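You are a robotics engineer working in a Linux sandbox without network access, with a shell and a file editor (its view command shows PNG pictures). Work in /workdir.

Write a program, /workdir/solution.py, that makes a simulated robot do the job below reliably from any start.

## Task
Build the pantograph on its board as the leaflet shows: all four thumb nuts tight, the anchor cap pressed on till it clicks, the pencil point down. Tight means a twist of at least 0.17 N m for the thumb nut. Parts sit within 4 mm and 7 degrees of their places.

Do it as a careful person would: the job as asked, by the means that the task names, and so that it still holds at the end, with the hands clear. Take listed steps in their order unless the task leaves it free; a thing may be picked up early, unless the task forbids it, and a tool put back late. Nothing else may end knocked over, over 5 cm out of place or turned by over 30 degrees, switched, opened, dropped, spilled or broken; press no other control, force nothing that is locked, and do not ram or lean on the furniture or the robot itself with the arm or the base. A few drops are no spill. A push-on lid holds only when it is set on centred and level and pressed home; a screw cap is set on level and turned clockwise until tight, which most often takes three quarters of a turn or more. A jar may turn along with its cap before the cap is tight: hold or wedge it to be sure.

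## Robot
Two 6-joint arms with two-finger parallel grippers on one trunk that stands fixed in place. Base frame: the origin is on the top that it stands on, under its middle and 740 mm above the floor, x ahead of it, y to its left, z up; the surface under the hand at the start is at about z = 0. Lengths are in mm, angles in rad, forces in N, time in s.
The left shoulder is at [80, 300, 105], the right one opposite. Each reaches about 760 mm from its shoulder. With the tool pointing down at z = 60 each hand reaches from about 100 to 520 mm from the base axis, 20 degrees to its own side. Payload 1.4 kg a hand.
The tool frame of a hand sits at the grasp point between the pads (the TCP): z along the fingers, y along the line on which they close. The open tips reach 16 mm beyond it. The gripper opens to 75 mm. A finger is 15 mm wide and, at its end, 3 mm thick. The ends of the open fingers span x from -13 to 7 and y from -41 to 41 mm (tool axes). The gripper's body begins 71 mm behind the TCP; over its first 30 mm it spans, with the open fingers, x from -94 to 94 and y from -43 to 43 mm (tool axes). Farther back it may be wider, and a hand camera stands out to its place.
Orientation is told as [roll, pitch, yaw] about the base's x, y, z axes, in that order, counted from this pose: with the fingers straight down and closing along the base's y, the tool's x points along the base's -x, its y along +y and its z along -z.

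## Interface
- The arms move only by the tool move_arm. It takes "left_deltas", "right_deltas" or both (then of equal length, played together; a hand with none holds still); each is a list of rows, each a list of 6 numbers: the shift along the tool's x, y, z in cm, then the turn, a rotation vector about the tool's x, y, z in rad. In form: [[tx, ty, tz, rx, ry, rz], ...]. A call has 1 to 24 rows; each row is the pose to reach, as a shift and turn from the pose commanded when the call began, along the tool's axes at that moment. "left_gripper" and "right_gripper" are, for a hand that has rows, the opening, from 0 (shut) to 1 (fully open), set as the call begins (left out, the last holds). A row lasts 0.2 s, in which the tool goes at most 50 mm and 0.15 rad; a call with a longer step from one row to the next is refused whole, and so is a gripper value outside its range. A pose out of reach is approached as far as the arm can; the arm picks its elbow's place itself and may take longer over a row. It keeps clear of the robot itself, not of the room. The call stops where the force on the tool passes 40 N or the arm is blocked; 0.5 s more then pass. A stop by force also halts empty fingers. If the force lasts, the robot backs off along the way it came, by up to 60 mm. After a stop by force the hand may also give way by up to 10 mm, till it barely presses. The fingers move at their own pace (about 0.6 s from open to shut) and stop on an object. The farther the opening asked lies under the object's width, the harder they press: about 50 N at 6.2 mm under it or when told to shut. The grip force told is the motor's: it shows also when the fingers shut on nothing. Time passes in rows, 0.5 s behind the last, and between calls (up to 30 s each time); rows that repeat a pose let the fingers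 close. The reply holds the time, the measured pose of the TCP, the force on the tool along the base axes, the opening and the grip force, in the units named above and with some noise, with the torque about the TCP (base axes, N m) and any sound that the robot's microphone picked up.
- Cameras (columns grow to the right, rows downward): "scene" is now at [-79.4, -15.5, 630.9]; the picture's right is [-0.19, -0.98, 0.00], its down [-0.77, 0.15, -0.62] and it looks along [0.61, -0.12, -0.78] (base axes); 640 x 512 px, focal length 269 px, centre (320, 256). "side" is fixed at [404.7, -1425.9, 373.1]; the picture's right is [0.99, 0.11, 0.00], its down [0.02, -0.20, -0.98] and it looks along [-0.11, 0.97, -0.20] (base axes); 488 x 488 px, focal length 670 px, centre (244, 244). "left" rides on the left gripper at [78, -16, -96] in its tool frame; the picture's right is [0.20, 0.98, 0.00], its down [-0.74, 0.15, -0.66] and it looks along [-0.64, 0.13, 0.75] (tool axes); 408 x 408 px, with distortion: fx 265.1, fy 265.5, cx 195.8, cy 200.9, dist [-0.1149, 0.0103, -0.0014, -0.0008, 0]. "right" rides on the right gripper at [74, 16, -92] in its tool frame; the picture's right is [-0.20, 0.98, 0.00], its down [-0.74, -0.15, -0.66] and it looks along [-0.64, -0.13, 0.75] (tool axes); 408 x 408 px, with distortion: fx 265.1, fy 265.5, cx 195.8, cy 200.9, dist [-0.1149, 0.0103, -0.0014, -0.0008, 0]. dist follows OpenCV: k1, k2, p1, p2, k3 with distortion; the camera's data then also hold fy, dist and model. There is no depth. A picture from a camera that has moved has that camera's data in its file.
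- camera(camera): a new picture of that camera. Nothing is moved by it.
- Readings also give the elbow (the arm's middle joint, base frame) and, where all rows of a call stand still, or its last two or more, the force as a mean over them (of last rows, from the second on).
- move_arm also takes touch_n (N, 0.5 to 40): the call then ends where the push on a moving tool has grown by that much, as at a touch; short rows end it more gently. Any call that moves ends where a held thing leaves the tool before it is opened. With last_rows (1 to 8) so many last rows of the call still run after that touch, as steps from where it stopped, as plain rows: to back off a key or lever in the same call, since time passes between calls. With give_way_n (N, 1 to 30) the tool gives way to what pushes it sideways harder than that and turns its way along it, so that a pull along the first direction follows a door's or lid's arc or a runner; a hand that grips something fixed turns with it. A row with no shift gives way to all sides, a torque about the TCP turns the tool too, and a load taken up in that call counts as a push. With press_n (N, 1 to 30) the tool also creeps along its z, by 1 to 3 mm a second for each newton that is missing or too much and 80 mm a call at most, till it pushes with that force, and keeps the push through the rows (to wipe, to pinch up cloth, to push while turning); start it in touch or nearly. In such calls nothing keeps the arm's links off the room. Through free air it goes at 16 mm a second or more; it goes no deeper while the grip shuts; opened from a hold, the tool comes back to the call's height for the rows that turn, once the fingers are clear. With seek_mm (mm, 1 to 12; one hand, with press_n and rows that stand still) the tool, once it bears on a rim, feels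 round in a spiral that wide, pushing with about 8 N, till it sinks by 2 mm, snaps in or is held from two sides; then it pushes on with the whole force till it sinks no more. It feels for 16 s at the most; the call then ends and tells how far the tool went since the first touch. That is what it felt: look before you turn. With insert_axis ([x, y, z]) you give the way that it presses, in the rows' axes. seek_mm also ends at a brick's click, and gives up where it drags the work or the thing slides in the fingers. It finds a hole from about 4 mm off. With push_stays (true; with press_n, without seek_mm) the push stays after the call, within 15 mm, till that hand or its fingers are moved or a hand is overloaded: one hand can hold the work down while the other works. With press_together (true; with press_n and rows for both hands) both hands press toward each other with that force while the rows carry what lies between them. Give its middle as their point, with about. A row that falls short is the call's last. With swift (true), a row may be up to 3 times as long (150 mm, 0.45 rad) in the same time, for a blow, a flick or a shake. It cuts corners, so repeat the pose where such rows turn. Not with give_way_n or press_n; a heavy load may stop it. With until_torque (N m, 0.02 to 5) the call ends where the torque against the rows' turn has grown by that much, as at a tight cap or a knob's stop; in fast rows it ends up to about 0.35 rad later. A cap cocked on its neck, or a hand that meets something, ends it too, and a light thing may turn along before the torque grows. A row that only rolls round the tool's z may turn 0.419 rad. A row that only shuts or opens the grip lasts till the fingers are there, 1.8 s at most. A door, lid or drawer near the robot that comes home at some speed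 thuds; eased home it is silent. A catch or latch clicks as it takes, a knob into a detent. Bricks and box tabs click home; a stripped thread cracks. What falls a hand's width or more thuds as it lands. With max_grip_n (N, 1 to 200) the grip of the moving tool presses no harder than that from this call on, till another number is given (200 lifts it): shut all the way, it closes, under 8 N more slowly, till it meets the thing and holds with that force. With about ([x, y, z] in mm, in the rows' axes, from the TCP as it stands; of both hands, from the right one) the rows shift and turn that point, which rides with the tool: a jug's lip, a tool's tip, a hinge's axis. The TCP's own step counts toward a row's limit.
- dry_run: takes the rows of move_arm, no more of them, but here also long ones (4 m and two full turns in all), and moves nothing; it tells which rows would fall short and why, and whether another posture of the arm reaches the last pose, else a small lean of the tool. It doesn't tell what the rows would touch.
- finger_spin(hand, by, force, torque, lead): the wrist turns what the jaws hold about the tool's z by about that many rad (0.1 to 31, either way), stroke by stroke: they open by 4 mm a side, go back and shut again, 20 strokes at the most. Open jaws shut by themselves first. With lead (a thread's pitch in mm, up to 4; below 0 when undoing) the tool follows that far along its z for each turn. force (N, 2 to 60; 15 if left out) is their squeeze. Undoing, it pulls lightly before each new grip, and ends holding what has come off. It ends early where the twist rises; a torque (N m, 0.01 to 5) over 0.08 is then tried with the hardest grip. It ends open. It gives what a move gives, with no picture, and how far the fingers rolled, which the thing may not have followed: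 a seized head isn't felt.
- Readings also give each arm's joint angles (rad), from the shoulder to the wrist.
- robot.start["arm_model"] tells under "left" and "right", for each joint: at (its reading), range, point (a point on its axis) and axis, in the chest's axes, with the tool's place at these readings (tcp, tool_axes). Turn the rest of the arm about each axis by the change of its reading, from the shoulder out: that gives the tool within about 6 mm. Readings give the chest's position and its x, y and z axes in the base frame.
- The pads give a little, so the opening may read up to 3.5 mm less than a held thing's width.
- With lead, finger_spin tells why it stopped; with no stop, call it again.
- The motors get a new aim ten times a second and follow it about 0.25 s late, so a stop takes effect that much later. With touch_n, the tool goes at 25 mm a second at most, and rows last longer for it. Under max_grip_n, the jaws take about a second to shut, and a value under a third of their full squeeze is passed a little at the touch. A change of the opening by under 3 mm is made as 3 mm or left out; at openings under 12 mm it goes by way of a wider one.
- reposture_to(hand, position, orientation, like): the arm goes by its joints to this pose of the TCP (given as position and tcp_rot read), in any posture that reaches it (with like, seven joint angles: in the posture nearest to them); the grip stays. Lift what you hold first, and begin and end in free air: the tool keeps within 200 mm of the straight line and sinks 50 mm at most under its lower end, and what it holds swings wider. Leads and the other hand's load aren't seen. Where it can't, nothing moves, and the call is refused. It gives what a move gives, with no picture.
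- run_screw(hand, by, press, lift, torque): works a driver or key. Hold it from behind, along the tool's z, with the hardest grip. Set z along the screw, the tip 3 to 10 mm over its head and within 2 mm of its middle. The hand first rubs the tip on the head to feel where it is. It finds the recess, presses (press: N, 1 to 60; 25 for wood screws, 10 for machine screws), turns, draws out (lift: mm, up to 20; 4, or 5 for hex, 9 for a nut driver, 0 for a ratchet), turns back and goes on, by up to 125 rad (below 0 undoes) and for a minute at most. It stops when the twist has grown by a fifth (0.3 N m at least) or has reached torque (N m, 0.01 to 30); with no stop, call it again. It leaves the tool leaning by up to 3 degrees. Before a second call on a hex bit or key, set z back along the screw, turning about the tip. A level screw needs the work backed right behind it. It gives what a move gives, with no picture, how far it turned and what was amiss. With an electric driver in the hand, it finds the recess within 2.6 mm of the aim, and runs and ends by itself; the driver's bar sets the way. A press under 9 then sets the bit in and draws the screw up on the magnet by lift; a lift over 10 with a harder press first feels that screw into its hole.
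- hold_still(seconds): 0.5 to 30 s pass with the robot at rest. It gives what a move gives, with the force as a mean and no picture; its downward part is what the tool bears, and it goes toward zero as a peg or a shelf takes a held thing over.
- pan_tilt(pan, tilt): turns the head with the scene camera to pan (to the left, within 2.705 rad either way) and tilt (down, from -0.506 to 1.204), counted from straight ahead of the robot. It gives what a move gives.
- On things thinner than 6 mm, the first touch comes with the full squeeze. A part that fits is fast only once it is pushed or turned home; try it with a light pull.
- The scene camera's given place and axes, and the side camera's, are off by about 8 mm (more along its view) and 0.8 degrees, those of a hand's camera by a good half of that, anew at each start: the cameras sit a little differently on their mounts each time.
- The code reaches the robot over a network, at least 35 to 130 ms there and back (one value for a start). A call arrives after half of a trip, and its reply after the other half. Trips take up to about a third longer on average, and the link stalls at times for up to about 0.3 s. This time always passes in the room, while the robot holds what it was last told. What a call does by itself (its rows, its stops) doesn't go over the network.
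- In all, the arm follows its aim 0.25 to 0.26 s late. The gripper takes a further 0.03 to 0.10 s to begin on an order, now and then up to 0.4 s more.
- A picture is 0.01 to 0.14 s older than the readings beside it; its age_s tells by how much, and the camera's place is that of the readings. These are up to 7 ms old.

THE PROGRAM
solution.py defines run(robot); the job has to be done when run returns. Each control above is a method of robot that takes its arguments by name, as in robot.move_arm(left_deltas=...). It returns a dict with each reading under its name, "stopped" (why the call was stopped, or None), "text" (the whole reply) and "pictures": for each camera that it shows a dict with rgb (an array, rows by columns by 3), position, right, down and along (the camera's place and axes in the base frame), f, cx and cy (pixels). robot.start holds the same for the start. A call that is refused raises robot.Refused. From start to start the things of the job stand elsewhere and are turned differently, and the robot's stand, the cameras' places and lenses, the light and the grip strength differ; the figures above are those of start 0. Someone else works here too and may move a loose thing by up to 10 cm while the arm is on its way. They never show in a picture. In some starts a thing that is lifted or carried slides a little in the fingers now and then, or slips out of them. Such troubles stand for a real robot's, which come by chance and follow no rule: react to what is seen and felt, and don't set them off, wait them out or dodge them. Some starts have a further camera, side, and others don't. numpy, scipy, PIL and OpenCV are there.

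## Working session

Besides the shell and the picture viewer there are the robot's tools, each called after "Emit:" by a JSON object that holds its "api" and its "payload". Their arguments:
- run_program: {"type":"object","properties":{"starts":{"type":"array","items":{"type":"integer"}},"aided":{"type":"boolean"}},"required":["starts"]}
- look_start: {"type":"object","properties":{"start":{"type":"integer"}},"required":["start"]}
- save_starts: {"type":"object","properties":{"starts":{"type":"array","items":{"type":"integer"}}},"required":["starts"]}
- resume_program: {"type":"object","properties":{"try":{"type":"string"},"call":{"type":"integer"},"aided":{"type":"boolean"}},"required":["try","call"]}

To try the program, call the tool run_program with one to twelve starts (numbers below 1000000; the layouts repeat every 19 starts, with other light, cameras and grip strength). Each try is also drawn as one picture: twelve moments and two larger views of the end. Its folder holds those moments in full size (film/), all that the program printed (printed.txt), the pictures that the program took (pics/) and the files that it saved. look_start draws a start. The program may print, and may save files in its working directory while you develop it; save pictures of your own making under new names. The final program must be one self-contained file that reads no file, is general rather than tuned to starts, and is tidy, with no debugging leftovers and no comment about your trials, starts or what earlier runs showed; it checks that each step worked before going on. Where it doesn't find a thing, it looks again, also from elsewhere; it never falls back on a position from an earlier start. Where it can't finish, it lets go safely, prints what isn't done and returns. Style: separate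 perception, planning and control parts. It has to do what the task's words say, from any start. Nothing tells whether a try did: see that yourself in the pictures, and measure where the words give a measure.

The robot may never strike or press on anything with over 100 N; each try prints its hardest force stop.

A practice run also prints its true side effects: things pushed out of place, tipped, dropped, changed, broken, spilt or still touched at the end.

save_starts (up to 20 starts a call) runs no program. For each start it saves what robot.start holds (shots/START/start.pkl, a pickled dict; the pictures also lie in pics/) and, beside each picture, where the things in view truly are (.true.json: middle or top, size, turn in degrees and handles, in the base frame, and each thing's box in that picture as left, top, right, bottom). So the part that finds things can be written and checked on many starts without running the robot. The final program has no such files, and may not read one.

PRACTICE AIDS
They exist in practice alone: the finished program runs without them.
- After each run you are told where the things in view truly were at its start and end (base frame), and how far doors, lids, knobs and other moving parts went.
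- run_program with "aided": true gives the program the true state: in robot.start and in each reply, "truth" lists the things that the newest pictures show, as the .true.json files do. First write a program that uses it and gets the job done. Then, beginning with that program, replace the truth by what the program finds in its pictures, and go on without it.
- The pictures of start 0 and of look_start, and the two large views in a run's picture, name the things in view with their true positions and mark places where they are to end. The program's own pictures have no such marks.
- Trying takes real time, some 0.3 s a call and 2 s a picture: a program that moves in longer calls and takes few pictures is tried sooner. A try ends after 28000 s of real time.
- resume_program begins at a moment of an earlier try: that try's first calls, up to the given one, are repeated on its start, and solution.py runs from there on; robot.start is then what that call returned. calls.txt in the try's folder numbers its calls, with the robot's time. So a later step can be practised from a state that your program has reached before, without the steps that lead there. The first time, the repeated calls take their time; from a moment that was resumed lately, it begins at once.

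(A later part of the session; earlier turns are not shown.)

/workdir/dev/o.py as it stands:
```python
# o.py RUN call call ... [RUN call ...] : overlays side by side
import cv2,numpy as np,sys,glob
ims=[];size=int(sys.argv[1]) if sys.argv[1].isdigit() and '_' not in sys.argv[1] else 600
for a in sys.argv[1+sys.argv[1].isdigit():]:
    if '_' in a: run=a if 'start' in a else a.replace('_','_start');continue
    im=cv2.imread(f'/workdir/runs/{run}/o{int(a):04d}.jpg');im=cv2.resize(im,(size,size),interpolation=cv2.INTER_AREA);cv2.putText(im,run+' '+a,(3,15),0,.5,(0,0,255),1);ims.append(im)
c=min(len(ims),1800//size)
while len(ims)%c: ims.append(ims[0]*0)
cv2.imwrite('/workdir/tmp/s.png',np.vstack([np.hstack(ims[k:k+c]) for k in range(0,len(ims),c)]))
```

Emit:
{"api": "run_program", "payload": {"starts": [79,256,246,90,83,81,88,96,97,217,110,234], "aided": true}}

```text
start 79: the program ran to its end; ended at 2113 s after 1054 calls; force stops 0; side effects: none; picture: runs/045_start79/film.png
truly, at the start (base frame, mm): pantograph board middle [280.0, 183.0, 23.0], turned -87.0 degrees; pivot middle [304.0, -69.0, 34.0], turned -96.0 degrees; pivot middle [409.0, -215.0, 21.0], turned 145.0 degrees; pivot middle [293.0, -180.0, 34.0], turned -96.0 degrees; tracer pivot middle [287.0, -236.0, 34.0], turned -96.0 degrees; plain long bar middle [369.0, 540.0, 30.0], turned -87.0 degrees; socket bar middle [313.0, 537.0, 37.0], turned -87.0 degrees; short bar middle [257.0, 533.0, 30.0], turned -87.0 degrees; short bar middle [202.0, 530.0, 30.0], turned -87.0 degrees; thick pencil middle [363.0, -188.0, 44.0], turned -96.0 degrees; thumb nut middle [238.0, -41.0, 25.0], turned 129.0 degrees; thumb nut middle [253.0, -167.0, 25.0], turned -90.0 degrees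; thumb nut middle [349.0, -274.0, 25.0], turned -152.0 degrees; thumb nut middle [202.0, -273.0, 11.0], turned 179.0 degrees; anchor cap middle [250.0, -281.0, 9.0], turned 56.0 degrees; leaflet middle [546.0, 186.0, 133.0], turned -86.0 degrees
truly, at the end (base frame, mm): pantograph board middle [249.0, 224.0, 23.0], turned -88.0 degrees; pivot middle [321.0, 226.0, 32.0], turned 26.0 degrees; pivot middle [252.0, 291.0, 32.0], turned -94.0 degrees; pivot middle [256.0, 157.0, 32.0], turned 26.0 degrees; tracer pivot middle [187.0, 221.0, 32.0], turned -28.0 degrees; plain long bar middle [252.0, 291.0, 33.0], turned 137.0 degrees; socket bar middle [256.0, 157.0, 48.0], turned -133.0 degrees; short bar middle [222.0, 189.0, 33.0], turned 137.0 degrees; short bar middle [220.0, 256.0, 41.0], turned -133.0 degrees; thick pencil middle [363.0, -188.0, 44.0], turned -96.0 degrees; thumb nut middle [256.0, 157.0, 52.0], turned -142.0 degrees; thumb nut middle [321.0, 226.0, 52.0], turned 131.0 degrees; thumb nut middle [252.0, 291.0, 52.0], turned 40.0 degrees; thumb nut middle [223.0, -277.0, 10.0], turned -152.0 degrees; anchor cap middle [250.0, -281.0, 9.0], turned 56.0 degrees; bar board middle [285.0, 535.0, 13.0], turned -87.0 degrees
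174 NOT IN black pivot
180 SETBACK the pantograph board is no longer where it was
281 DONE pivot in the left pocket 1
360 DONE pivot in the top pocket 0
420 DONE pivot in the right pocket 0
475 DONE pivot in the tracer pocket 0
550 DONE plain long bar from the anchor to the top place 0
611 DONE short bar from the tracer to the right place 0
656 DONE socket bar from the top to the pencil place 0
713 DONE short bar from the left to the tracer place 0
1158 DONE thumb nut on the left pivot 0
1558 DONE thumb nut on the top pivot 0
1910 DONE thumb nut on the right pivot 0
1971 SETBACK the thumb nut can be neither taken nor moved
1991 SETBACK the thumb nut can be neither taken nor moved
2013 SETBACK the thumb nut can be neither taken nor moved
2033 SETBACK the thumb nut can be neither taken nor moved
2056 SETBACK the thumb nut can be neither taken nor moved
2076 SETBACK the thumb nut can be neither taken nor moved
2097 SETBACK the thumb nut can be neither taken nor moved
Stopped: the thumb nut can be neither taken nor moved.
Not done: the thumb nut on the tracer pivot.
Not done: the anchor cap.
Not done: the pencil in its socket.

start 256: the program ran to its end; ended at 2583 s after 1321 calls; force stops 0; side effects: none; picture: runs/045_start256/film.png
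truly, at the start (base frame, mm): pantograph board middle [329.0, 131.0, 23.0], turned -89.0 degrees; pivot middle [385.0, -93.0, 34.0], turned -91.0 degrees; pivot middle [384.0, -149.0, 34.0], turned -91.0 degrees; pivot middle [435.0, -312.0, 21.0], turned -115.0 degrees; tracer pivot middle [480.0, -319.0, 21.0], turned 111.0 degrees; plain long bar middle [427.0, 490.0, 30.0], turned -81.0 degrees; socket bar middle [372.0, 481.0, 37.0], turned -81.0 degrees; short bar middle [317.0, 472.0, 30.0], turned -81.0 degrees; short bar middle [262.0, 463.0, 30.0], turned -81.0 degrees; thick pencil middle [453.0, -207.0, 44.0], turned -91.0 degrees; thumb nut middle [426.0, -109.0, 25.0], turned 55.0 degrees; thumb nut middle [256.0, -287.0, 11.0], turned -119.0 degrees; thumb nut middle [377.0, -308.0, 11.0], turned 87.0 degrees; thumb nut middle [477.0, -269.0, 25.0], turned -110.0 degrees; anchor cap middle [302.0, -214.0, 27.0], turned -160.0 degrees; bar board middle [345.0, 476.0, 13.0], turned -81.0 degrees
truly, at the end (base frame, mm): pantograph board middle [329.0, 132.0, 23.0], turned -89.0 degrees; pivot middle [401.0, 133.0, 32.0], turned -35.0 degrees; pivot middle [335.0, 65.0, 32.0], turned -155.0 degrees; pivot middle [333.0, 199.0, 32.0], turned -35.0 degrees; tracer pivot middle [267.0, 131.0, 32.0], turned 84.0 degrees; plain long bar middle [333.0, 199.0, 33.0], turned 136.0 degrees; socket bar middle [335.0, 65.0, 48.0], turned -134.0 degrees; short bar middle [300.0, 165.0, 41.0], turned -134.0 degrees; short bar middle [301.0, 98.0, 33.0], turned 136.0 degrees; thick pencil middle [269.0, -3.0, 60.0], turned -33.0 degrees; thumb nut middle [335.0, 65.0, 52.0], turned 139.0 degrees; thumb nut middle [401.0, 133.0, 52.0], turned 81.0 degrees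; thumb nut middle [267.0, 131.0, 52.0], turned 103.0 degrees; thumb nut middle [333.0, 199.0, 52.0], turned 100.0 degrees; anchor cap middle [265.0, 265.0, 46.0], turned -57.0 degrees; bar board middle [345.0, 476.0, 13.0], turned -81.0 degrees
106 DONE pivot in the left pocket 0
182 DONE pivot in the top pocket 0
245 DONE pivot in the right pocket 0
311 DONE pivot in the tracer pocket 0
381 DONE plain long bar from the anchor to the top place 0
432 DONE short bar from the tracer to the right place 0
482 DONE socket bar from the top to the pencil place 0
532 DONE short bar from the left to the tracer place 0
983 DONE thumb nut on the left pivot 0
1489 DONE thumb nut on the top pivot 0
1883 DONE thumb nut on the right pivot 0
1966 SETBACK the right arm has fallen short
2010 SETBACK the grip has missed
2388 DONE thumb nut on the tracer pivot 2
2504 DONE anchor cap 0
2573 DONE pencil in its socket 0

start 246: the program ran to its end; ended at 2487 s after 1291 calls; force stops 0; side effects: none; picture: runs/045_start246/film.png
truly, at the start (base frame, mm): pantograph board middle [327.0, 18.0, 23.0], turned -90.0 degrees; pivot middle [380.0, -201.0, 34.0], turned -90.0 degrees; pivot middle [253.0, -396.0, 21.0], turned -158.0 degrees; pivot middle [499.0, -237.0, 21.0], turned 162.0 degrees; tracer pivot middle [380.0, -369.0, 34.0], turned -90.0 degrees; plain long bar middle [431.0, 362.0, 30.0], turned -78.0 degrees; socket bar middle [376.0, 350.0, 37.0], turned -78.0 degrees; short bar middle [321.0, 338.0, 30.0], turned -78.0 degrees; short bar middle [266.0, 326.0, 30.0], turned -78.0 degrees; thick pencil middle [451.0, -314.0, 44.0], turned -90.0 degrees; thumb nut middle [297.0, -226.0, 25.0], turned 15.0 degrees; thumb nut middle [425.0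, -400.0, 25.0], turned 26.0 degrees; thumb nut middle [292.0, -312.0, 26.0], turned -172.0 degrees; thumb nut middle [483.0, -381.0, 25.0], turned -113.0 degrees; anchor cap middle [376.0, -323.0, 27.0], turned 141.0 degrees; pivot board middle [375.0, -285.0, 20.0], turned -90.0 degrees
truly, at the end (base frame, mm): pantograph board middle [327.0, 18.0, 23.0], turned -90.0 degrees; pivot middle [332.0, -49.0, 32.0], turned -96.0 degrees; pivot middle [399.0, 19.0, 32.0], turned 25.0 degrees; pivot middle [332.0, 85.0, 32.0], turned -154.0 degrees; tracer pivot middle [265.0, 18.0, 32.0], turned -36.0 degrees; plain long bar middle [332.0, 85.0, 33.0], turned -45.0 degrees; socket bar middle [333.0, -49.0, 48.0], turned -135.0 degrees; short bar middle [298.0, 52.0, 41.0], turned -135.0 degrees; short bar middle [299.0, -15.0, 33.0], turned -45.0 degrees; thick pencil middle [267.0, -117.0, 60.0], turned -33.0 degrees; thumb nut middle [332.0, 85.0, 52.0], turned 45.0 degrees; thumb nut middle [332.0, -49.0, 52.0], turned -157.0 degrees; thumb nut middle [265.0, 18.0, 52.0], turned -2.0 degrees; thumb nut middle [399.0, 19.0, 52.0], turned -44.0 degrees; anchor cap middle [264.0, 152.0, 46.0], turned -55.0 degrees; blue drape middle [365.0, 613.0, 18.0], its own corners [[331.0, 626.0, 1.0], [266.0, 553.0, 19.0], [424.0, 601.0, 1.0], [385.0, 697.0, 1.0]], 28% lying open
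130 DONE pivot in the left pocket 0
187 NOT IN black pivot
206 NOT IN black pivot
232 DONE pivot in the top pocket 0
284 DONE pivot in the right pocket 0
337 DONE pivot in the tracer pocket 0
409 DONE plain long bar from the anchor to the top place 0
480 DONE short bar from the tracer to the right place 0
548 DONE socket bar from the top to the pencil place 0
608 DONE short bar from the left to the tracer place 0
1018 DONE thumb nut on the left pivot 0
1428 DONE thumb nut on the top pivot 0
1474 SETBACK the right arm was stopped: stopped in row 13 (right hand): the held thing left the tool; the commanded pose is
1886 DONE thumb nut on the right pivot 1
2276 DONE thumb nut on the tracer pivot 0
2406 DONE anchor cap 0
2476 DONE pencil in its socket 0

start 90: the program ran to its end; ended at 3080 s after 1566 calls; force stops 0; side effects: none; picture: runs/045_start90/film.png
truly, at the start (base frame, mm): pantograph board middle [301.0, 25.0, 23.0], turned -93.0 degrees; pivot middle [316.0, -200.0, 34.0], turned -87.0 degrees; pivot middle [450.0, -350.0, 21.0], turned -38.0 degrees; pivot middle [267.0, -420.0, 21.0], turned -161.0 degrees; tracer pivot middle [387.0, -414.0, 21.0], turned 17.0 degrees; plain long bar middle [378.0, 371.0, 30.0], turned -87.0 degrees; socket bar middle [322.0, 369.0, 37.0], turned -87.0 degrees; short bar middle [266.0, 366.0, 30.0], turned -87.0 degrees; short bar middle [210.0, 364.0, 30.0], turned -87.0 degrees; thick pencil middle [391.0, -309.0, 44.0], turned -87.0 degrees; thumb nut middle [194.0, -201.0, 12.0], turned -87.0 degrees; thumb nut middle [201.0, -397.0, 11.0], turned -45.0 degrees; thumb nut middle [256.0, -277.0, 25.0], turned 25.0 degrees; thumb nut middle [382.0, -266.0, 25.0], turned -88.0 degrees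; anchor cap middle [345.0, -365.0, 27.0], turned 112.0 degrees; pivot board middle [315.0, -284.0, 20.0], turned -87.0 degrees
truly, at the end (base frame, mm): pantograph board middle [301.0, 25.0, 23.0], turned -93.0 degrees; pivot middle [303.0, -42.0, 32.0], turned -39.0 degrees; pivot middle [373.0, 22.0, 32.0], turned -99.0 degrees; pivot middle [309.0, 92.0, 32.0], turned 21.0 degrees; tracer pivot middle [239.0, 28.0, 32.0], turned 81.0 degrees; plain long bar middle [309.0, 92.0, 33.0], turned 133.0 degrees; socket bar middle [302.0, -42.0, 48.0], turned -138.0 degrees; short bar middle [271.0, -7.0, 33.0], turned 132.0 degrees; short bar middle [274.0, 60.0, 41.0], turned 42.0 degrees; thick pencil middle [232.0, -105.0, 60.0], turned -50.0 degrees; thumb nut middle [239.0, 28.0, 52.0], turned 114.0 degrees; thumb nut middle [303.0, -42.0, 52.0], turned 151.0 degrees; thumb nut middle [309.0, 92.0, 52.0], turned 147.0 degrees; thumb nut middle [373.0, 22.0, 52.0], turned -39.0 degrees; anchor cap middle [245.0, 163.0, 46.0], turned -101.0 degrees; blue drape middle [315.0, 613.0, 18.0], its own corners [[281.0, 626.0, 1.0], [216.0, 553.0, 19.0], [374.0, 601.0, 1.0], [335.0, 697.0, 1.0]], 28% lying open
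123 DONE pivot in the left pocket 0
191 DONE pivot in the top pocket 0
292 DONE pivot in the right pocket 0
349 DONE pivot in the tracer pocket 0
416 DONE plain long bar from the anchor to the top place 0
482 DONE short bar from the tracer to the right place 0
538 DONE socket bar from the top to the pencil place 0
609 DONE short bar from the left to the tracer place 0
1015 DONE thumb nut on the left pivot 0
1468 DONE thumb nut on the top pivot 0
2200 DONE thumb nut on the right pivot 0
2213 SETBACK the right arm has fallen short
2867 DONE thumb nut on the tracer pivot 1
3003 DONE anchor cap 0
3070 DONE pencil in its socket 0

start 83: the program ran to its end; ended at 2439 s after 1355 calls; force stops 0; side effects: none; picture: runs/045_start83/film.png
truly, at the start (base frame, mm): pantograph board middle [312.0, -22.0, 23.0], turned -93.0 degrees; pivot middle [330.0, -251.0, 34.0], turned -90.0 degrees; pivot middle [450.0, -433.0, 21.0], turned 37.0 degrees; pivot middle [330.0, -363.0, 34.0], turned -90.0 degrees; tracer pivot middle [323.0, -465.0, 21.0], turned -166.0 degrees; plain long bar middle [381.0, 326.0, 30.0], turned -86.0 degrees; socket bar middle [325.0, 322.0, 37.0], turned -86.0 degrees; short bar middle [269.0, 319.0, 30.0], turned -86.0 degrees; short bar middle [213.0, 315.0, 30.0], turned -86.0 degrees; thick pencil middle [401.0, -364.0, 44.0], turned -90.0 degrees; thumb nut middle [289.0, -263.0, 25.0], turned 20.0 degrees; thumb nut middle [228.0, -324.0, 25.0], turned -88.0 degrees; thumb nut middle [351.0, -310.0, 25.0], turned -148.0 degrees; thumb nut middle [387.0, -452.0, 25.0], turned 59.0 degrees; anchor cap middle [403.0, -399.0, 27.0], turned 140.0 degrees; pivot board middle [325.0, -335.0, 20.0], turned -90.0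 degrees
truly, at the end (base frame, mm): pantograph board middle [311.0, -22.0, 23.0], turned -93.0 degrees; pivot middle [384.0, -26.0, 32.0], turned -98.0 degrees; pivot middle [320.0, 45.0, 32.0], turned 83.0 degrees; pivot middle [314.0, -90.0, 32.0], turned -39.0 degrees; tracer pivot middle [249.0, -20.0, 32.0], turned -99.0 degrees; plain long bar middle [320.0, 45.0, 33.0], turned 133.0 degrees; socket bar middle [314.0, -90.0, 48.0], turned -137.0 degrees; short bar middle [282.0, -54.0, 33.0], turned 132.0 degrees; short bar middle [285.0, 12.0, 41.0], turned -137.0 degrees; thick pencil middle [245.0, -154.0, 60.0], turned -42.0 degrees; thumb nut middle [314.0, -90.0, 52.0], turned -156.0 degrees; thumb nut middle [249.0, -20.0, 52.0], turned -29.0 degrees; thumb nut middle [384.0, -26.0, 52.0], turned -76.0 degrees; thumb nut middle [320.0, 45.0, 52.0], turned -98.0 degrees; anchor cap middle [255.0, 115.0, 46.0], turned -77.0 degrees; blue drape middle [315.0, 563.0, 18.0], its own corners [[281.0, 576.0, 1.0], [216.0, 503.0, 19.0], [374.0, 551.0, 1.0], [335.0, 647.0, 1.0]], 28% lying open
116 DONE pivot in the left pocket 0
162 DONE pivot in the top pocket 0
206 DONE pivot in the right pocket 0
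265 DONE pivot in the tracer pocket 0
334 DONE plain long bar from the anchor to the top place 0
405 DONE short bar from the tracer to the right place 0
467 DONE socket bar from the top to the pencil place 0
523 DONE short bar from the left to the tracer place 0
594 SETBACK the thumb nut could not be lined up
1000 DONE thumb nut on the left pivot 1
1040 SETBACK the right arm was stopped: stopped in row 7 (right hand): the held thing left the tool; the commanded pose is 
1461 DONE thumb nut on the top pivot 1
1477 SETBACK the thumb nut is no longer where it was
1882 DONE thumb nut on the right pivot 1
2249 DONE thumb nut on the tracer pivot 0
2370 DONE anchor cap 0
2430 DONE pencil in its socket 0

start 81: the program ran to its end; ended at 2504 s after 1319 calls; force stops 0; side effects: none; picture: runs/045_start81/film.png
truly, at the start (base frame, mm): pantograph board middle [376.0, 142.0, 23.0], turned -91.0 degrees; pivot middle [380.0, -101.0, 34.0], turned -90.0 degrees; pivot middle [497.0, -220.0, 21.0], turned -39.0 degrees; pivot middle [339.0, -315.0, 21.0], turned 30.0 degrees; tracer pivot middle [380.0, -269.0, 34.0], turned -90.0 degrees; plain long bar middle [420.0, 475.0, 30.0], turned -92.0 degrees; socket bar middle [364.0, 477.0, 37.0], turned -92.0 degrees; short bar middle [308.0, 479.0, 30.0], turned -92.0 degrees; short bar middle [252.0, 480.0, 30.0], turned -92.0 degrees; thick pencil middle [451.0, -214.0, 44.0], turned -90.0 degrees; thumb nut middle [283.0, -89.0, 25.0], turned -32.0 degrees; thumb nut middle [388.0, -179.0, 25.0], turned -95.0 degrees; thumb nut middle [443.0, -90.0, 25.0], turned -146.0 degrees; thumb nut middle [483.0, -273.0, 25.0], turned -147.0 degrees; anchor cap middle [317.0, -205.0, 27.0], turned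 39.0 degrees; bar board middle [336.0, 478.0, 13.0], turned -92.0 degrees
truly, at the end (base frame, mm): pantograph board middle [376.0, 142.0, 23.0], turned -91.0 degrees; pivot middle [448.0, 141.0, 32.0], turned -37.0 degrees; pivot middle [380.0, 75.0, 32.0], turned -157.0 degrees; pivot middle [382.0, 209.0, 32.0], turned 143.0 degrees; tracer pivot middle [314.0, 143.0, 32.0], turned -97.0 degrees; plain long bar middle [382.0, 210.0, 33.0], turned 134.0 degrees; socket bar middle [380.0, 75.0, 48.0], turned -136.0 degrees; short bar middle [348.0, 176.0, 41.0], turned -136.0 degrees; short bar middle [347.0, 109.0, 33.0], turned 134.0 degrees; thick pencil middle [312.0, 10.0, 60.0], turned -53.0 degrees; thumb nut middle [314.0, 143.0, 52.0], turned -28.0 degrees; thumb nut middle [380.0, 75.0, 52.0], turned -46.0 degrees; thumb nut middle [448.0, 141.0, 52.0], turned -80.0 degrees; thumb nut middle [382.0, 209.0, 52.0], turned 62.0 degrees; anchor cap middle [316.0, 278.0, 46.0], turned 171.0 degrees; bar board middle [336.0, 478.0, 13.0], turned -92.0 degrees
169 DONE pivot in the left pocket 0
245 DONE pivot in the top pocket 0
339 DONE pivot in the right pocket 0
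394 DONE pivot in the tracer pocket 0
469 DONE plain long bar from the anchor to the top place 0
526 DONE short bar from the tracer to the right place 0
579 DONE socket bar from the top to the pencil place 0
631 DONE short bar from the left to the tracer place 0
1090 DONE thumb nut on the left pivot 0
1507 DONE thumb nut on the top pivot 0
1924 DONE thumb nut on the right pivot 0
2298 DONE thumb nut on the tracer pivot 0
2423 DONE anchor cap 0
2494 DONE pencil in its socket 0

start 88: the program ran to its end; ended at 2847 s after 1514 calls; force stops 0; side effects: none; picture: runs/045_start88/film.png
truly, at the start (base frame, mm): pantograph board middle [346.0, -67.0, 23.0], turned -90.0 degrees; pivot middle [356.0, -306.0, 34.0], turned -94.0 degrees; pivot middle [280.0, -520.0, 21.0], turned -69.0 degrees; pivot middle [348.0, -418.0, 34.0], turned -94.0 degrees; tracer pivot middle [345.0, -474.0, 34.0], turned -94.0 degrees; plain long bar middle [427.0, 270.0, 30.0], turned -80.0 degrees; socket bar middle [372.0, 261.0, 37.0], turned -80.0 degrees; short bar middle [317.0, 251.0, 30.0], turned -80.0 degrees; short bar middle [262.0, 242.0, 30.0], turned -80.0 degrees; thick pencil middle [419.0, -423.0, 44.0], turned -94.0 degrees; thumb nut middle [233.0, -303.0, 12.0], turned -92.0 degrees; thumb nut middle [457.0, -513.0, 11.0], turned -68.0 degrees; thumb nut middle [250.0, -414.0, 25.0], turned 46.0 degrees; thumb nut middle [296.0, -475.0, 25.0], turned -70.0 degrees; anchor cap middle [394.0, -347.0, 27.0], turned 99.0 degrees; bar board middle [344.0, 256.0, 13.0], turned -80.0 degrees
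truly, at the end (base frame, mm): pantograph board middle [346.0, -67.0, 23.0], turned -90.0 degrees; pivot middle [352.0, -134.0, 32.0], turned -33.0 degrees; pivot middle [351.0, 0.0, 32.0], turned 85.0 degrees; pivot middle [418.0, -67.0, 32.0], turned -96.0 degrees; tracer pivot middle [284.0, -68.0, 32.0], turned -36.0 degrees; plain long bar middle [351.0, 0.0, 33.0], turned -44.0 degrees; socket bar middle [352.0, -134.0, 48.0], turned -135.0 degrees; short bar middle [318.0, -34.0, 41.0], turned -134.0 degrees; short bar middle [318.0, -101.0, 33.0], turned -45.0 degrees; thick pencil middle [286.0, -201.0, 60.0], turned -50.0 degrees; thumb nut middle [352.0, -134.0, 52.0], turned 152.0 degrees; thumb nut middle [284.0, -68.0, 52.0], turned 24.0 degrees; thumb nut middle [351.0, 0.0, 52.0], turned 177.0 degrees; thumb nut middle [418.0, -67.0, 52.0], turned 49.0 degrees; anchor cap middle [283.0, 67.0, 46.0], turned -124.0 degrees; blue drape middle [365.0, 513.0, 18.0], its own corners [[331.0, 526.0, 1.0], [266.0, 453.0, 19.0], [424.0, 501.0, 1.0], [385.0, 597.0, 1.0]], 28% lying open
84 SETBACK the black pivot is no longer where it was
160 DONE pivot in the left pocket 1
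205 DONE pivot in the top pocket 0
266 DONE pivot in the right pocket 0
326 DONE pivot in the tracer pocket 0
385 DONE plain long bar from the anchor to the top place 0
448 DONE short bar from the tracer to the right place 0
574 DONE socket bar from the top to the pencil place 0
637 DONE short bar from the left to the tracer place 0
1066 DONE thumb nut on the left pivot 0
1482 DONE thumb nut on the top pivot 0
2190 DONE thumb nut on the right pivot 0
2648 DONE thumb nut on the tracer pivot 0
2772 DONE anchor cap 0
2838 DONE pencil in its socket 0

start 96: the program ran to its end; ended at 2878 s after 1456 calls; force stops 0; side effects: none; picture: runs/045_start96/film.png
truly, at the start (base frame, mm): pantograph board middle [308.0, 78.0, 23.0], turned -85.0 degrees; pivot middle [205.0, -164.0, 21.0], turned 120.0 degrees; pivot middle [330.0, -207.0, 34.0], turned -90.0 degrees; pivot middle [449.0, -206.0, 21.0], turned 113.0 degrees; tracer pivot middle [360.0, -371.0, 21.0], turned -146.0 degrees; plain long bar middle [358.0, 426.0, 30.0], turned -81.0 degrees; socket bar middle [303.0, 418.0, 37.0], turned -81.0 degrees; short bar middle [247.0, 409.0, 30.0], turned -81.0 degrees; short bar middle [192.0, 401.0, 30.0], turned -81.0 degrees; thick pencil middle [401.0, -264.0, 44.0], turned -90.0 degrees; thumb nut middle [363.0, -169.0, 25.0], turned -20.0 degrees; thumb nut middle [255.0, -207.0, 25.0], turned -90.0 degrees; thumb nut middle [294.0, -297.0, 25.0], turned 95.0 degrees; thumb nut middle [414.0, -362.0, 12.0], turned -179.0 degrees; anchor cap middle [208.0, -361.0, 9.0], turned -47.0 degrees; bar board middle [275.0, 413.0, 13.0], turned -81.0 degrees
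truly, at the end (base frame, mm): pantograph board middle [308.0, 78.0, 23.0], turned -85.0 degrees; pivot middle [319.0, 11.0, 32.0], turned -91.0 degrees; tracer pivot middle [246.0, 73.0, 32.0], turned -151.0 degrees; plain long bar middle [307.0, 145.0, 33.0], turned 140.0 degrees; socket bar middle [319.0, 12.0, 48.0], turned -130.0 degrees; short bar middle [283.0, 42.0, 33.0], turned 139.0 degrees; short bar middle [277.0, 109.0, 41.0], turned 49.0 degrees; thick pencil middle [258.0, -60.0, 60.0], turned -44.0 degrees; thumb nut middle [319.0, 11.0, 52.0], turned 77.0 degrees; thumb nut middle [380.0, 84.0, 52.0], turned -12.0 degrees; thumb nut middle [307.0, 145.0, 52.0], turned 0.0 degrees; thumb nut middle [246.0, 73.0, 52.0], turned 77.0 degrees; anchor cap middle [234.0, 206.0, 46.0], turned 88.0 degrees; blue drape middle [315.0, 663.0, 18.0], its own corners [[281.0, 676.0, 1.0], [216.0, 603.0, 19.0], [374.0, 651.0, 1.0], [335.0, 747.0, 1.0]], 28% lying open; bar board middle [275.0, 413.0, 13.0], turned -81.0 degrees
190 DONE pivot in the left pocket 0
264 DONE pivot in the top pocket 0
323 DONE pivot in the right pocket 0
379 DONE pivot in the tracer pocket 0
450 DONE plain long bar from the anchor to the top place 0
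517 DONE short bar from the tracer to the right place 0
574 DONE socket bar from the top to the pencil place 0
650 DONE short bar from the left to the tracer place 0
743 SETBACK the thumb nut is not in its place
1262 DONE thumb nut on the left pivot 1
1741 DONE thumb nut on the top pivot 0
2148 DONE thumb nut on the right pivot 0
2584 DONE thumb nut on the tracer pivot 0
2802 DONE anchor cap 0
2867 DONE pencil in its socket 0

start 97: the program ran to its end; ended at 2666 s after 1400 calls; force stops 0; side effects: none; picture: runs/045_start97/film.png
truly, at the start (base frame, mm): pantograph board middle [326.0, 139.0, 23.0], turned -90.0 degrees; pivot middle [307.0, -121.0, 34.0], turned -100.0 degrees; pivot middle [297.0, -177.0, 34.0], turned -100.0 degrees; pivot middle [448.0, -208.0, 21.0], turned 86.0 degrees; tracer pivot middle [450.0, -255.0, 21.0], turned 115.0 degrees; plain long bar middle [408.0, 462.0, 30.0], turned -95.0 degrees; socket bar middle [353.0, 467.0, 37.0], turned -95.0 degrees; short bar middle [297.0, 472.0, 30.0], turned -95.0 degrees; short bar middle [241.0, 476.0, 30.0], turned -95.0 degrees; thick pencil middle [357.0, -245.0, 44.0], turned -100.0 degrees; thumb nut middle [197.0, -93.0, 25.0], turned 173.0 degrees; thumb nut middle [354.0, -142.0, 25.0], turned 137.0 degrees; thumb nut middle [343.0, -349.0, 12.0], turned -10.0 degrees; thumb nut middle [262.0, -283.0, 25.0], turned -56.0 degrees; anchor cap middle [467.0, -181.0, 9.0], turned 51.0 degrees; bar board middle [325.0, 469.0, 13.0], turned -95.0 degrees
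truly, at the end (base frame, mm): pantograph board middle [326.0, 140.0, 23.0], turned -90.0 degrees; pivot middle [398.0, 140.0, 32.0], turned -36.0 degrees; pivot middle [330.0, 207.0, 32.0], turned -95.0 degrees; tracer pivot middle [264.0, 139.0, 32.0], turned 145.0 degrees; plain long bar middle [331.0, 207.0, 33.0], turned 136.0 degrees; socket bar middle [332.0, 73.0, 48.0], turned -135.0 degrees; short bar middle [298.0, 105.0, 33.0], turned 136.0 degrees; short bar middle [297.0, 173.0, 41.0], turned -134.0 degrees; thick pencil middle [265.0, 6.0, 60.0], turned -32.0 degrees; thumb nut middle [398.0, 140.0, 52.0], turned -32.0 degrees; thumb nut middle [330.0, 207.0, 52.0], turned -5.0 degrees; thumb nut middle [264.0, 139.0, 52.0], turned -123.0 degrees; thumb nut middle [331.0, 72.0, 52.0], turned -25.0 degrees; anchor cap middle [263.0, 274.0, 46.0], turned 33.0 degrees; blue drape middle [315.0, 713.0, 18.0], its own corners [[281.0, 726.0, 1.0], [216.0, 653.0, 19.0], [374.0, 701.0, 1.0], [335.0, 797.0, 1.0]], 28% lying open; bar board middle [325.0, 469.0, 13.0], turned -95.0 degrees
170 DONE pivot in the left pocket 0
252 DONE pivot in the top pocket 0
312 DONE pivot in the right pocket 0
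363 DONE pivot in the tracer pocket 0
434 DONE plain long bar from the anchor to the top place 0
483 DONE short bar from the tracer to the right place 0
530 DONE socket bar from the top to the pencil place 0
582 DONE short bar from the left to the tracer place 0
1002 DONE thumb nut on the left pivot 0
1397 DONE thumb nut on the top pivot 0
1803 DONE thumb nut on the right pivot 0
2247 DONE thumb nut on the tracer pivot 0
2591 DONE anchor cap 0
2656 DONE pencil in its socket 0

start 217: the program ran to its end; ended at 2683 s after 1389 calls; force stops 0; side effects: none; picture: runs/045_start217/film.png
truly, at the start (base frame, mm): pantograph board middle [356.0, 82.0, 23.0], turned -87.0 degrees; pivot middle [380.0, -151.0, 34.0], turned -90.0 degrees; pivot middle [380.0, -207.0, 34.0], turned -90.0 degrees; pivot middle [500.0, -271.0, 21.0], turned 109.0 degrees; tracer pivot middle [426.0, -366.0, 21.0], turned 155.0 degrees; plain long bar middle [448.0, 427.0, 30.0], turned -86.0 degrees; socket bar middle [392.0, 423.0, 37.0], turned -86.0 degrees; short bar middle [337.0, 419.0, 30.0], turned -86.0 degrees; short bar middle [281.0, 416.0, 30.0], turned -86.0 degrees; thick pencil middle [451.0, -264.0, 44.0], turned -90.0 degrees; thumb nut middle [228.0, -132.0, 7.0], turned 119.0 degrees; thumb nut middle [283.0, -344.0, 25.0], turned 172.0 degrees; thumb nut middle [304.0, -207.0, 25.0], turned -172.0 degrees; thumb nut middle [497.0, -350.0, 10.0], turned 171.0 degrees; anchor cap middle [478.0, -204.0, 27.0], turned -176.0 degrees; pivot board middle [375.0, -235.0, 20.0], turned -90.0 degrees
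truly, at the end (base frame, mm): pantograph board middle [356.0, 82.0, 23.0], turned -87.0 degrees; pivot middle [428.0, 87.0, 32.0], turned -32.0 degrees; pivot middle [357.0, 150.0, 32.0], turned -33.0 degrees; pivot middle [365.0, 16.0, 32.0], turned 147.0 degrees; tracer pivot middle [294.0, 79.0, 32.0], turned -33.0 degrees; plain long bar middle [357.0, 149.0, 33.0], turned 139.0 degrees; socket bar middle [365.0, 16.0, 48.0], turned -132.0 degrees; short bar middle [325.0, 114.0, 41.0], turned -131.0 degrees; short bar middle [330.0, 47.0, 33.0], turned 139.0 degrees; thick pencil middle [303.0, -55.0, 60.0], turned -45.0 degrees; thumb nut middle [365.0, 16.0, 52.0], turned -157.0 degrees; thumb nut middle [428.0, 87.0, 52.0], turned -36.0 degrees; thumb nut middle [357.0, 150.0, 52.0], turned -101.0 degrees; thumb nut middle [294.0, 79.0, 52.0], turned -73.0 degrees; anchor cap middle [286.0, 213.0, 46.0], turned -10.0 degrees; blue drape middle [365.0, 663.0, 18.0], its own corners [[331.0, 676.0, 1.0], [266.0, 603.0, 19.0], [424.0, 651.0, 1.0], [385.0, 747.0, 1.0]], 28% lying open
114 DONE pivot in the left pocket 0
173 DONE pivot in the top pocket 0
234 DONE pivot in the right pocket 0
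301 DONE pivot in the tracer pocket 0
372 DONE plain long bar from the anchor to the top place 0
427 DONE short bar from the tracer to the right place 0
493 DONE socket bar from the top to the pencil place 0
544 DONE short bar from the left to the tracer place 0
958 DONE thumb nut on the left pivot 0
1468 DONE thumb nut on the top pivot 0
2054 DONE thumb nut on the right pivot 0
2458 DONE thumb nut on the tracer pivot 0
2604 DONE anchor cap 0
2672 DONE pencil in its socket 0

start 110: the program ran to its end; ended at 2673 s after 1366 calls; force stops 0; side effects: none; picture: runs/045_start110/film.png
truly, at the start (base frame, mm): pantograph board middle [349.0, 130.0, 23.0], turned -84.0 degrees; pivot middle [373.0, -116.0, 34.0], turned -95.0 degrees; pivot middle [480.0, -240.0, 21.0], turned -56.0 degrees; pivot middle [363.0, -227.0, 34.0], turned -95.0 degrees; tracer pivot middle [358.0, -283.0, 34.0], turned -95.0 degrees; plain long bar middle [437.0, 482.0, 30.0], turned -82.0 degrees; socket bar middle [382.0, 474.0, 37.0], turned -82.0 degrees; short bar middle [326.0, 466.0, 30.0], turned -82.0 degrees; short bar middle [271.0, 458.0, 30.0], turned -82.0 degrees; thick pencil middle [433.0, -234.0, 44.0], turned -95.0 degrees; thumb nut middle [316.0, -88.0, 25.0], turned -144.0 degrees; thumb nut middle [438.0, -147.0, 25.0], turned 53.0 degrees; thumb nut middle [263.0, -227.0, 25.0], turned 149.0 degrees; thumb nut middle [483.0, -195.0, 7.0], turned -114.0 degrees; anchor cap middle [239.0, -320.0, 9.0], turned 167.0 degrees; bar board middle [354.0, 470.0, 13.0], turned -82.0 degrees
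truly, at the end (base frame, mm): pantograph board middle [349.0, 130.0, 23.0], turned -84.0 degrees; pivot middle [421.0, 138.0, 32.0], turned -90.0 degrees; pivot middle [361.0, 64.0, 32.0], turned -91.0 degrees; pivot middle [347.0, 197.0, 32.0], turned 30.0 degrees; tracer pivot middle [287.0, 124.0, 32.0], turned -150.0 degrees; plain long bar middle [348.0, 198.0, 33.0], turned 141.0 degrees; socket bar middle [361.0, 64.0, 48.0], turned -129.0 degrees; short bar middle [318.0, 161.0, 41.0], turned -129.0 degrees; short bar middle [324.0, 94.0, 33.0], turned 141.0 degrees; thick pencil middle [301.0, -9.0, 60.0], turned -42.0 degrees; thumb nut middle [361.0, 64.0, 52.0], turned 39.0 degrees; thumb nut middle [421.0, 138.0, 52.0], turned -156.0 degrees; thumb nut middle [347.0, 197.0, 52.0], turned -52.0 degrees; thumb nut middle [287.0, 124.0, 52.0], turned 26.0 degrees; anchor cap middle [274.0, 258.0, 46.0], turned 59.0 degrees; bar board middle [354.0, 470.0, 13.0], turned -82.0 degrees
172 DONE pivot in the left pocket 0
249 DONE pivot in the top pocket 0
334 DONE pivot in the right pocket 0
382 DONE pivot in the tracer pocket 0
458 DONE plain long bar from the anchor to the top place 0
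518 DONE short bar from the tracer to the right place 0
573 DONE socket bar from the top to the pencil place 0
634 DONE short bar from the left to the tracer place 0
1089 DONE thumb nut on the left pivot 0
1576 DONE thumb nut on the top pivot 0
2006 DONE thumb nut on the right pivot 0
2467 DONE thumb nut on the tracer pivot 0
2602 DONE anchor cap 0
2662 DONE pencil in its socket 0

start 234: the program ran to its end; ended at 2529 s after 1364 calls; force stops 0; side effects: none; picture: runs/045_start234/film.png
truly, at the start (base frame, mm): pantograph board middle [351.0, -64.0, 23.0], turned -95.0 degrees; pivot middle [388.0, -316.0, 34.0], turned -92.0 degrees; pivot middle [386.0, -372.0, 34.0], turned -92.0 degrees; pivot middle [384.0, -428.0, 34.0], turned -92.0 degrees; tracer pivot middle [382.0, -484.0, 34.0], turned -92.0 degrees; plain long bar middle [465.0, 284.0, 30.0], turned -91.0 degrees; socket bar middle [409.0, 285.0, 37.0], turned -91.0 degrees; short bar middle [353.0, 286.0, 30.0], turned -91.0 degrees; short bar middle [297.0, 287.0, 30.0], turned -91.0 degrees; thick pencil middle [455.0, -431.0, 44.0], turned -92.0 degrees; thumb nut middle [254.0, -323.0, 7.0], turned -159.0 degrees; thumb nut middle [268.0, -511.0, 25.0], turned 125.0 degrees; thumb nut middle [507.0, -379.0, 7.0], turned 77.0 degrees; thumb nut middle [383.0, -550.0, 7.0], turned 132.0 degrees; anchor cap middle [352.0, -428.0, 27.0], turned 96.0 degrees; bar board middle [381.0, 285.0, 13.0], turned -91.0 degrees
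truly, at the end (base frame, mm): pantograph board middle [350.0, -64.0, 23.0], turned -95.0 degrees; pivot middle [361.0, 2.0, 32.0], turned 19.0 degrees; pivot middle [423.0, -71.0, 32.0], turned 19.0 degrees; pivot middle [350.0, -132.0, 32.0], turned -41.0 degrees; tracer pivot middle [289.0, -59.0, 32.0], turned -41.0 degrees; plain long bar middle [362.0, 2.0, 33.0], turned -50.0 degrees; socket bar middle [350.0, -132.0, 48.0], turned -140.0 degrees; short bar middle [325.0, -28.0, 41.0], turned 40.0 degrees; short bar middle [320.0, -96.0, 33.0], turned -50.0 degrees; thick pencil middle [278.0, -193.0, 60.0], turned -37.0 degrees; thumb nut middle [361.0, 2.0, 52.0], turned -37.0 degrees; thumb nut middle [289.0, -59.0, 52.0], turned -89.0 degrees; thumb nut middle [350.0, -132.0, 52.0], turned 141.0 degrees; thumb nut middle [423.0, -71.0, 52.0], turned 164.0 degrees; anchor cap middle [300.0, 75.0, 46.0], turned -135.0 degrees; blue drape middle [365.0, 513.0, 18.0], its own corners [[331.0, 526.0, 1.0], [266.0, 453.0, 19.0], [424.0, 501.0, 1.0], [385.0, 597.0, 1.0]], 28% lying open
132 DONE pivot in the left pocket 0
181 DONE pivot in the top pocket 0
244 DONE pivot in the right pocket 0
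296 DONE pivot in the tracer pocket 0
355 DONE plain long bar from the anchor to the top place 0
410 DONE short bar from the tracer to the right place 0
532 DONE socket bar from the top to the pencil place 0
602 DONE short bar from the left to the tracer place 0
1007 DONE thumb nut on the left pivot 0
1562 DONE thumb nut on the top pivot 0
1950 DONE thumb nut on the right pivot 0
2335 DONE thumb nut on the tracer pivot 0
2449 DONE anchor cap 0
2520 DONE pencil in its socket 0
```

```bash
cd /workdir/dev; ./lg 045_79 1905 2000 'line up' 230; ls ../runs/045_start79/state* | xargs -n1 basename | sort -V | tr '\n' ' '
```

```text
1905.9 c977 proof [0.0, -0.12, 0.33] lag -46 turned 0.6
1907.1 c978 proof [0.0, -0.12, 0.36] lag -40 turned 1.7
1908.0 c980 look 980 l: board 69 q0.86 d0.3/2; plain_long_bar 33 q0.94 d0.1/1; short_bar 38 q0.95 d0.1/1; socket_bar 55 q0.91 d0.3/2; short_bar 38 q0.95 d0.2/0; thumb_nut 22 q0.92 d0.1/1; thumb_nut 52 q0.92 d0.1/1; thumb_nut 51 q0
1908.0 c980 nut [ 0.09 -0.22 -0.07 0.25 -0.79 -0. ] true-est [-0.4 0.2] low 45.0/44.8 tilt 0/0
1910.5 c981 DONE thumb nut on the right pivot 0
1910.5 c981 CHECKPOINT 981 cpu 160
1925.7 c987 look 987 r: pivot_board 18 q0.83 d0.4/1
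1925.7 c987 guesses 12 False 0.81 u43 z-1 [((0.82), 0.8)] | 0.81 u52 z2 [((0.75), 0.86)] | 0.78 u36 z-2 [((0.77), 0.78)] | 0.76 u20 z-1 [((0.77), 0.74)]
1936.5 c990 look 990 r: pivot_board 36 q0.89 d0.6/1
1936.5 c990 guesses 12 False 0.84 u56 z-1 [((0.82), 0.8), ((0.84), 0.9)] | 0.81 u51 z-2 [((0.6), 0.87), ((0.81), 0.95)] | 0.79 u53 z-1 [((0.62), 0.86), ((0.75), 0.94)] | 0.76 u41 z-3 [((0.77), 0.78), ((0.56), 0.92)]
1936.5 c990 ADOPTED thumb nut true-est [0.2 2.6] low -6.0/-1.3 tilt 52/58
1936.5 c990 PUSH thumb nut cost 13.1 right width 0 from [ 208.96 -271.18 11.29] tip [-26.81 3.49 6. ] z [-0.4 -0.08 -0.91] by [ 28.15 -10.37 0. ]
1943.6 c992 look 992 r: thumb_nut 26 q0.85 d1.3/39; pivot_board 28 q0.90 d0.4/1
1945.9 c994 look 994 r: pivot_board 27 q0.89 d0.2/1
1948.5 c996 look 996 r: pivot_board 23 q0.88 d0.3/1
1962.0 c1004 look 1004 r: pivot_board 26 q0.89 d0.4/1
1962.0 c1004 guesses 12 False 0.93 u38 z1 [((0.92), 0.93)] | 0.92 u38 z0 [((0.92), 0.92)] | 0.91 u38 z1 [((0.9), 0.92)] | 0.91 u38 z0 [((0.9), 0.92)]
1971.2 c1007 look 1007 r: pivot_board 15 q0.55 d0.7/2; pivot_board 15 q0.55 d0.7/2; pivot_board 15 q0.68 d1.2/3
1971.2 c1007 guesses 12 False 0.82 u37 z-1 [((0.92), 0.92), ((0.6), 0.83)] | 0.81 u38 z-0 [((0.9), 0.92), ((0.57), 0.85)] | 0.81 u38 z-0 [((0.9), 0.92), ((0.57), 0.84)] | 0.81 u38 z-0 [((0.89), 0.92), ((0.58), 0.84)]
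1971.2 c1007 ADOPTED thumb nut true-est [-2. 2.8] low -6.0/-0.6 tilt 38/37
1971.2 c1007 SETBACK the thumb nut can be neither taken nor moved
1982.4 c1011 look 1011 r: thumb_nut 49 q0.66 d1.7/163; pivot_board 17 q0.83 d0.2/1
1982.4 c1011 guesses 12 False 0.82 u52 z5 [((0.78), 0.86)] | 0.75 u51 z5 [((0.63), 0.87)] | 0.74 u50 z5 [((0.63), 0.86)] | 0.74 S90 z0 [((0.59), 0.77)]
1991.1 c1014 look 1014 r: pivot_board 27 q0.86 d0.7/2
1991.1 c1014 guesses 12 False 0.84 u41 z0 [((0.78), 0.86), ((0.79), 0.92)] | 0.81 u37 z-1 [((0.55), 0.83), ((0.93), 0.92)] | 0.80 u33 z-1 [((0.63), 0.77), ((0.9), 0.91)] | 0.80 u40 z1 [((0.63), 0.86), ((0.79), 0.92)]
1991.1 c1014 ADOPTED thumb nut true-est [-0.7 2.1] low -6.0/0.6 tilt 38/38
1991.1 c1014 SETBACK the thumb nut can be neither taken nor moved
state19.pkl state46.pkl state132.pkl state171.pkl state210.pkl state245.pkl state291.pkl state332.pkl state366.pkl state405.pkl state431.pkl state471.pkl state621.pkl state670.pkl state809.pkl state842.pkl state981.pkl state1054.pkl 
```

```bash
cd /workdir/dev; python o.py 520 045_start79 987 990 996 1004 1007 1014
```

```text
(no output)
```

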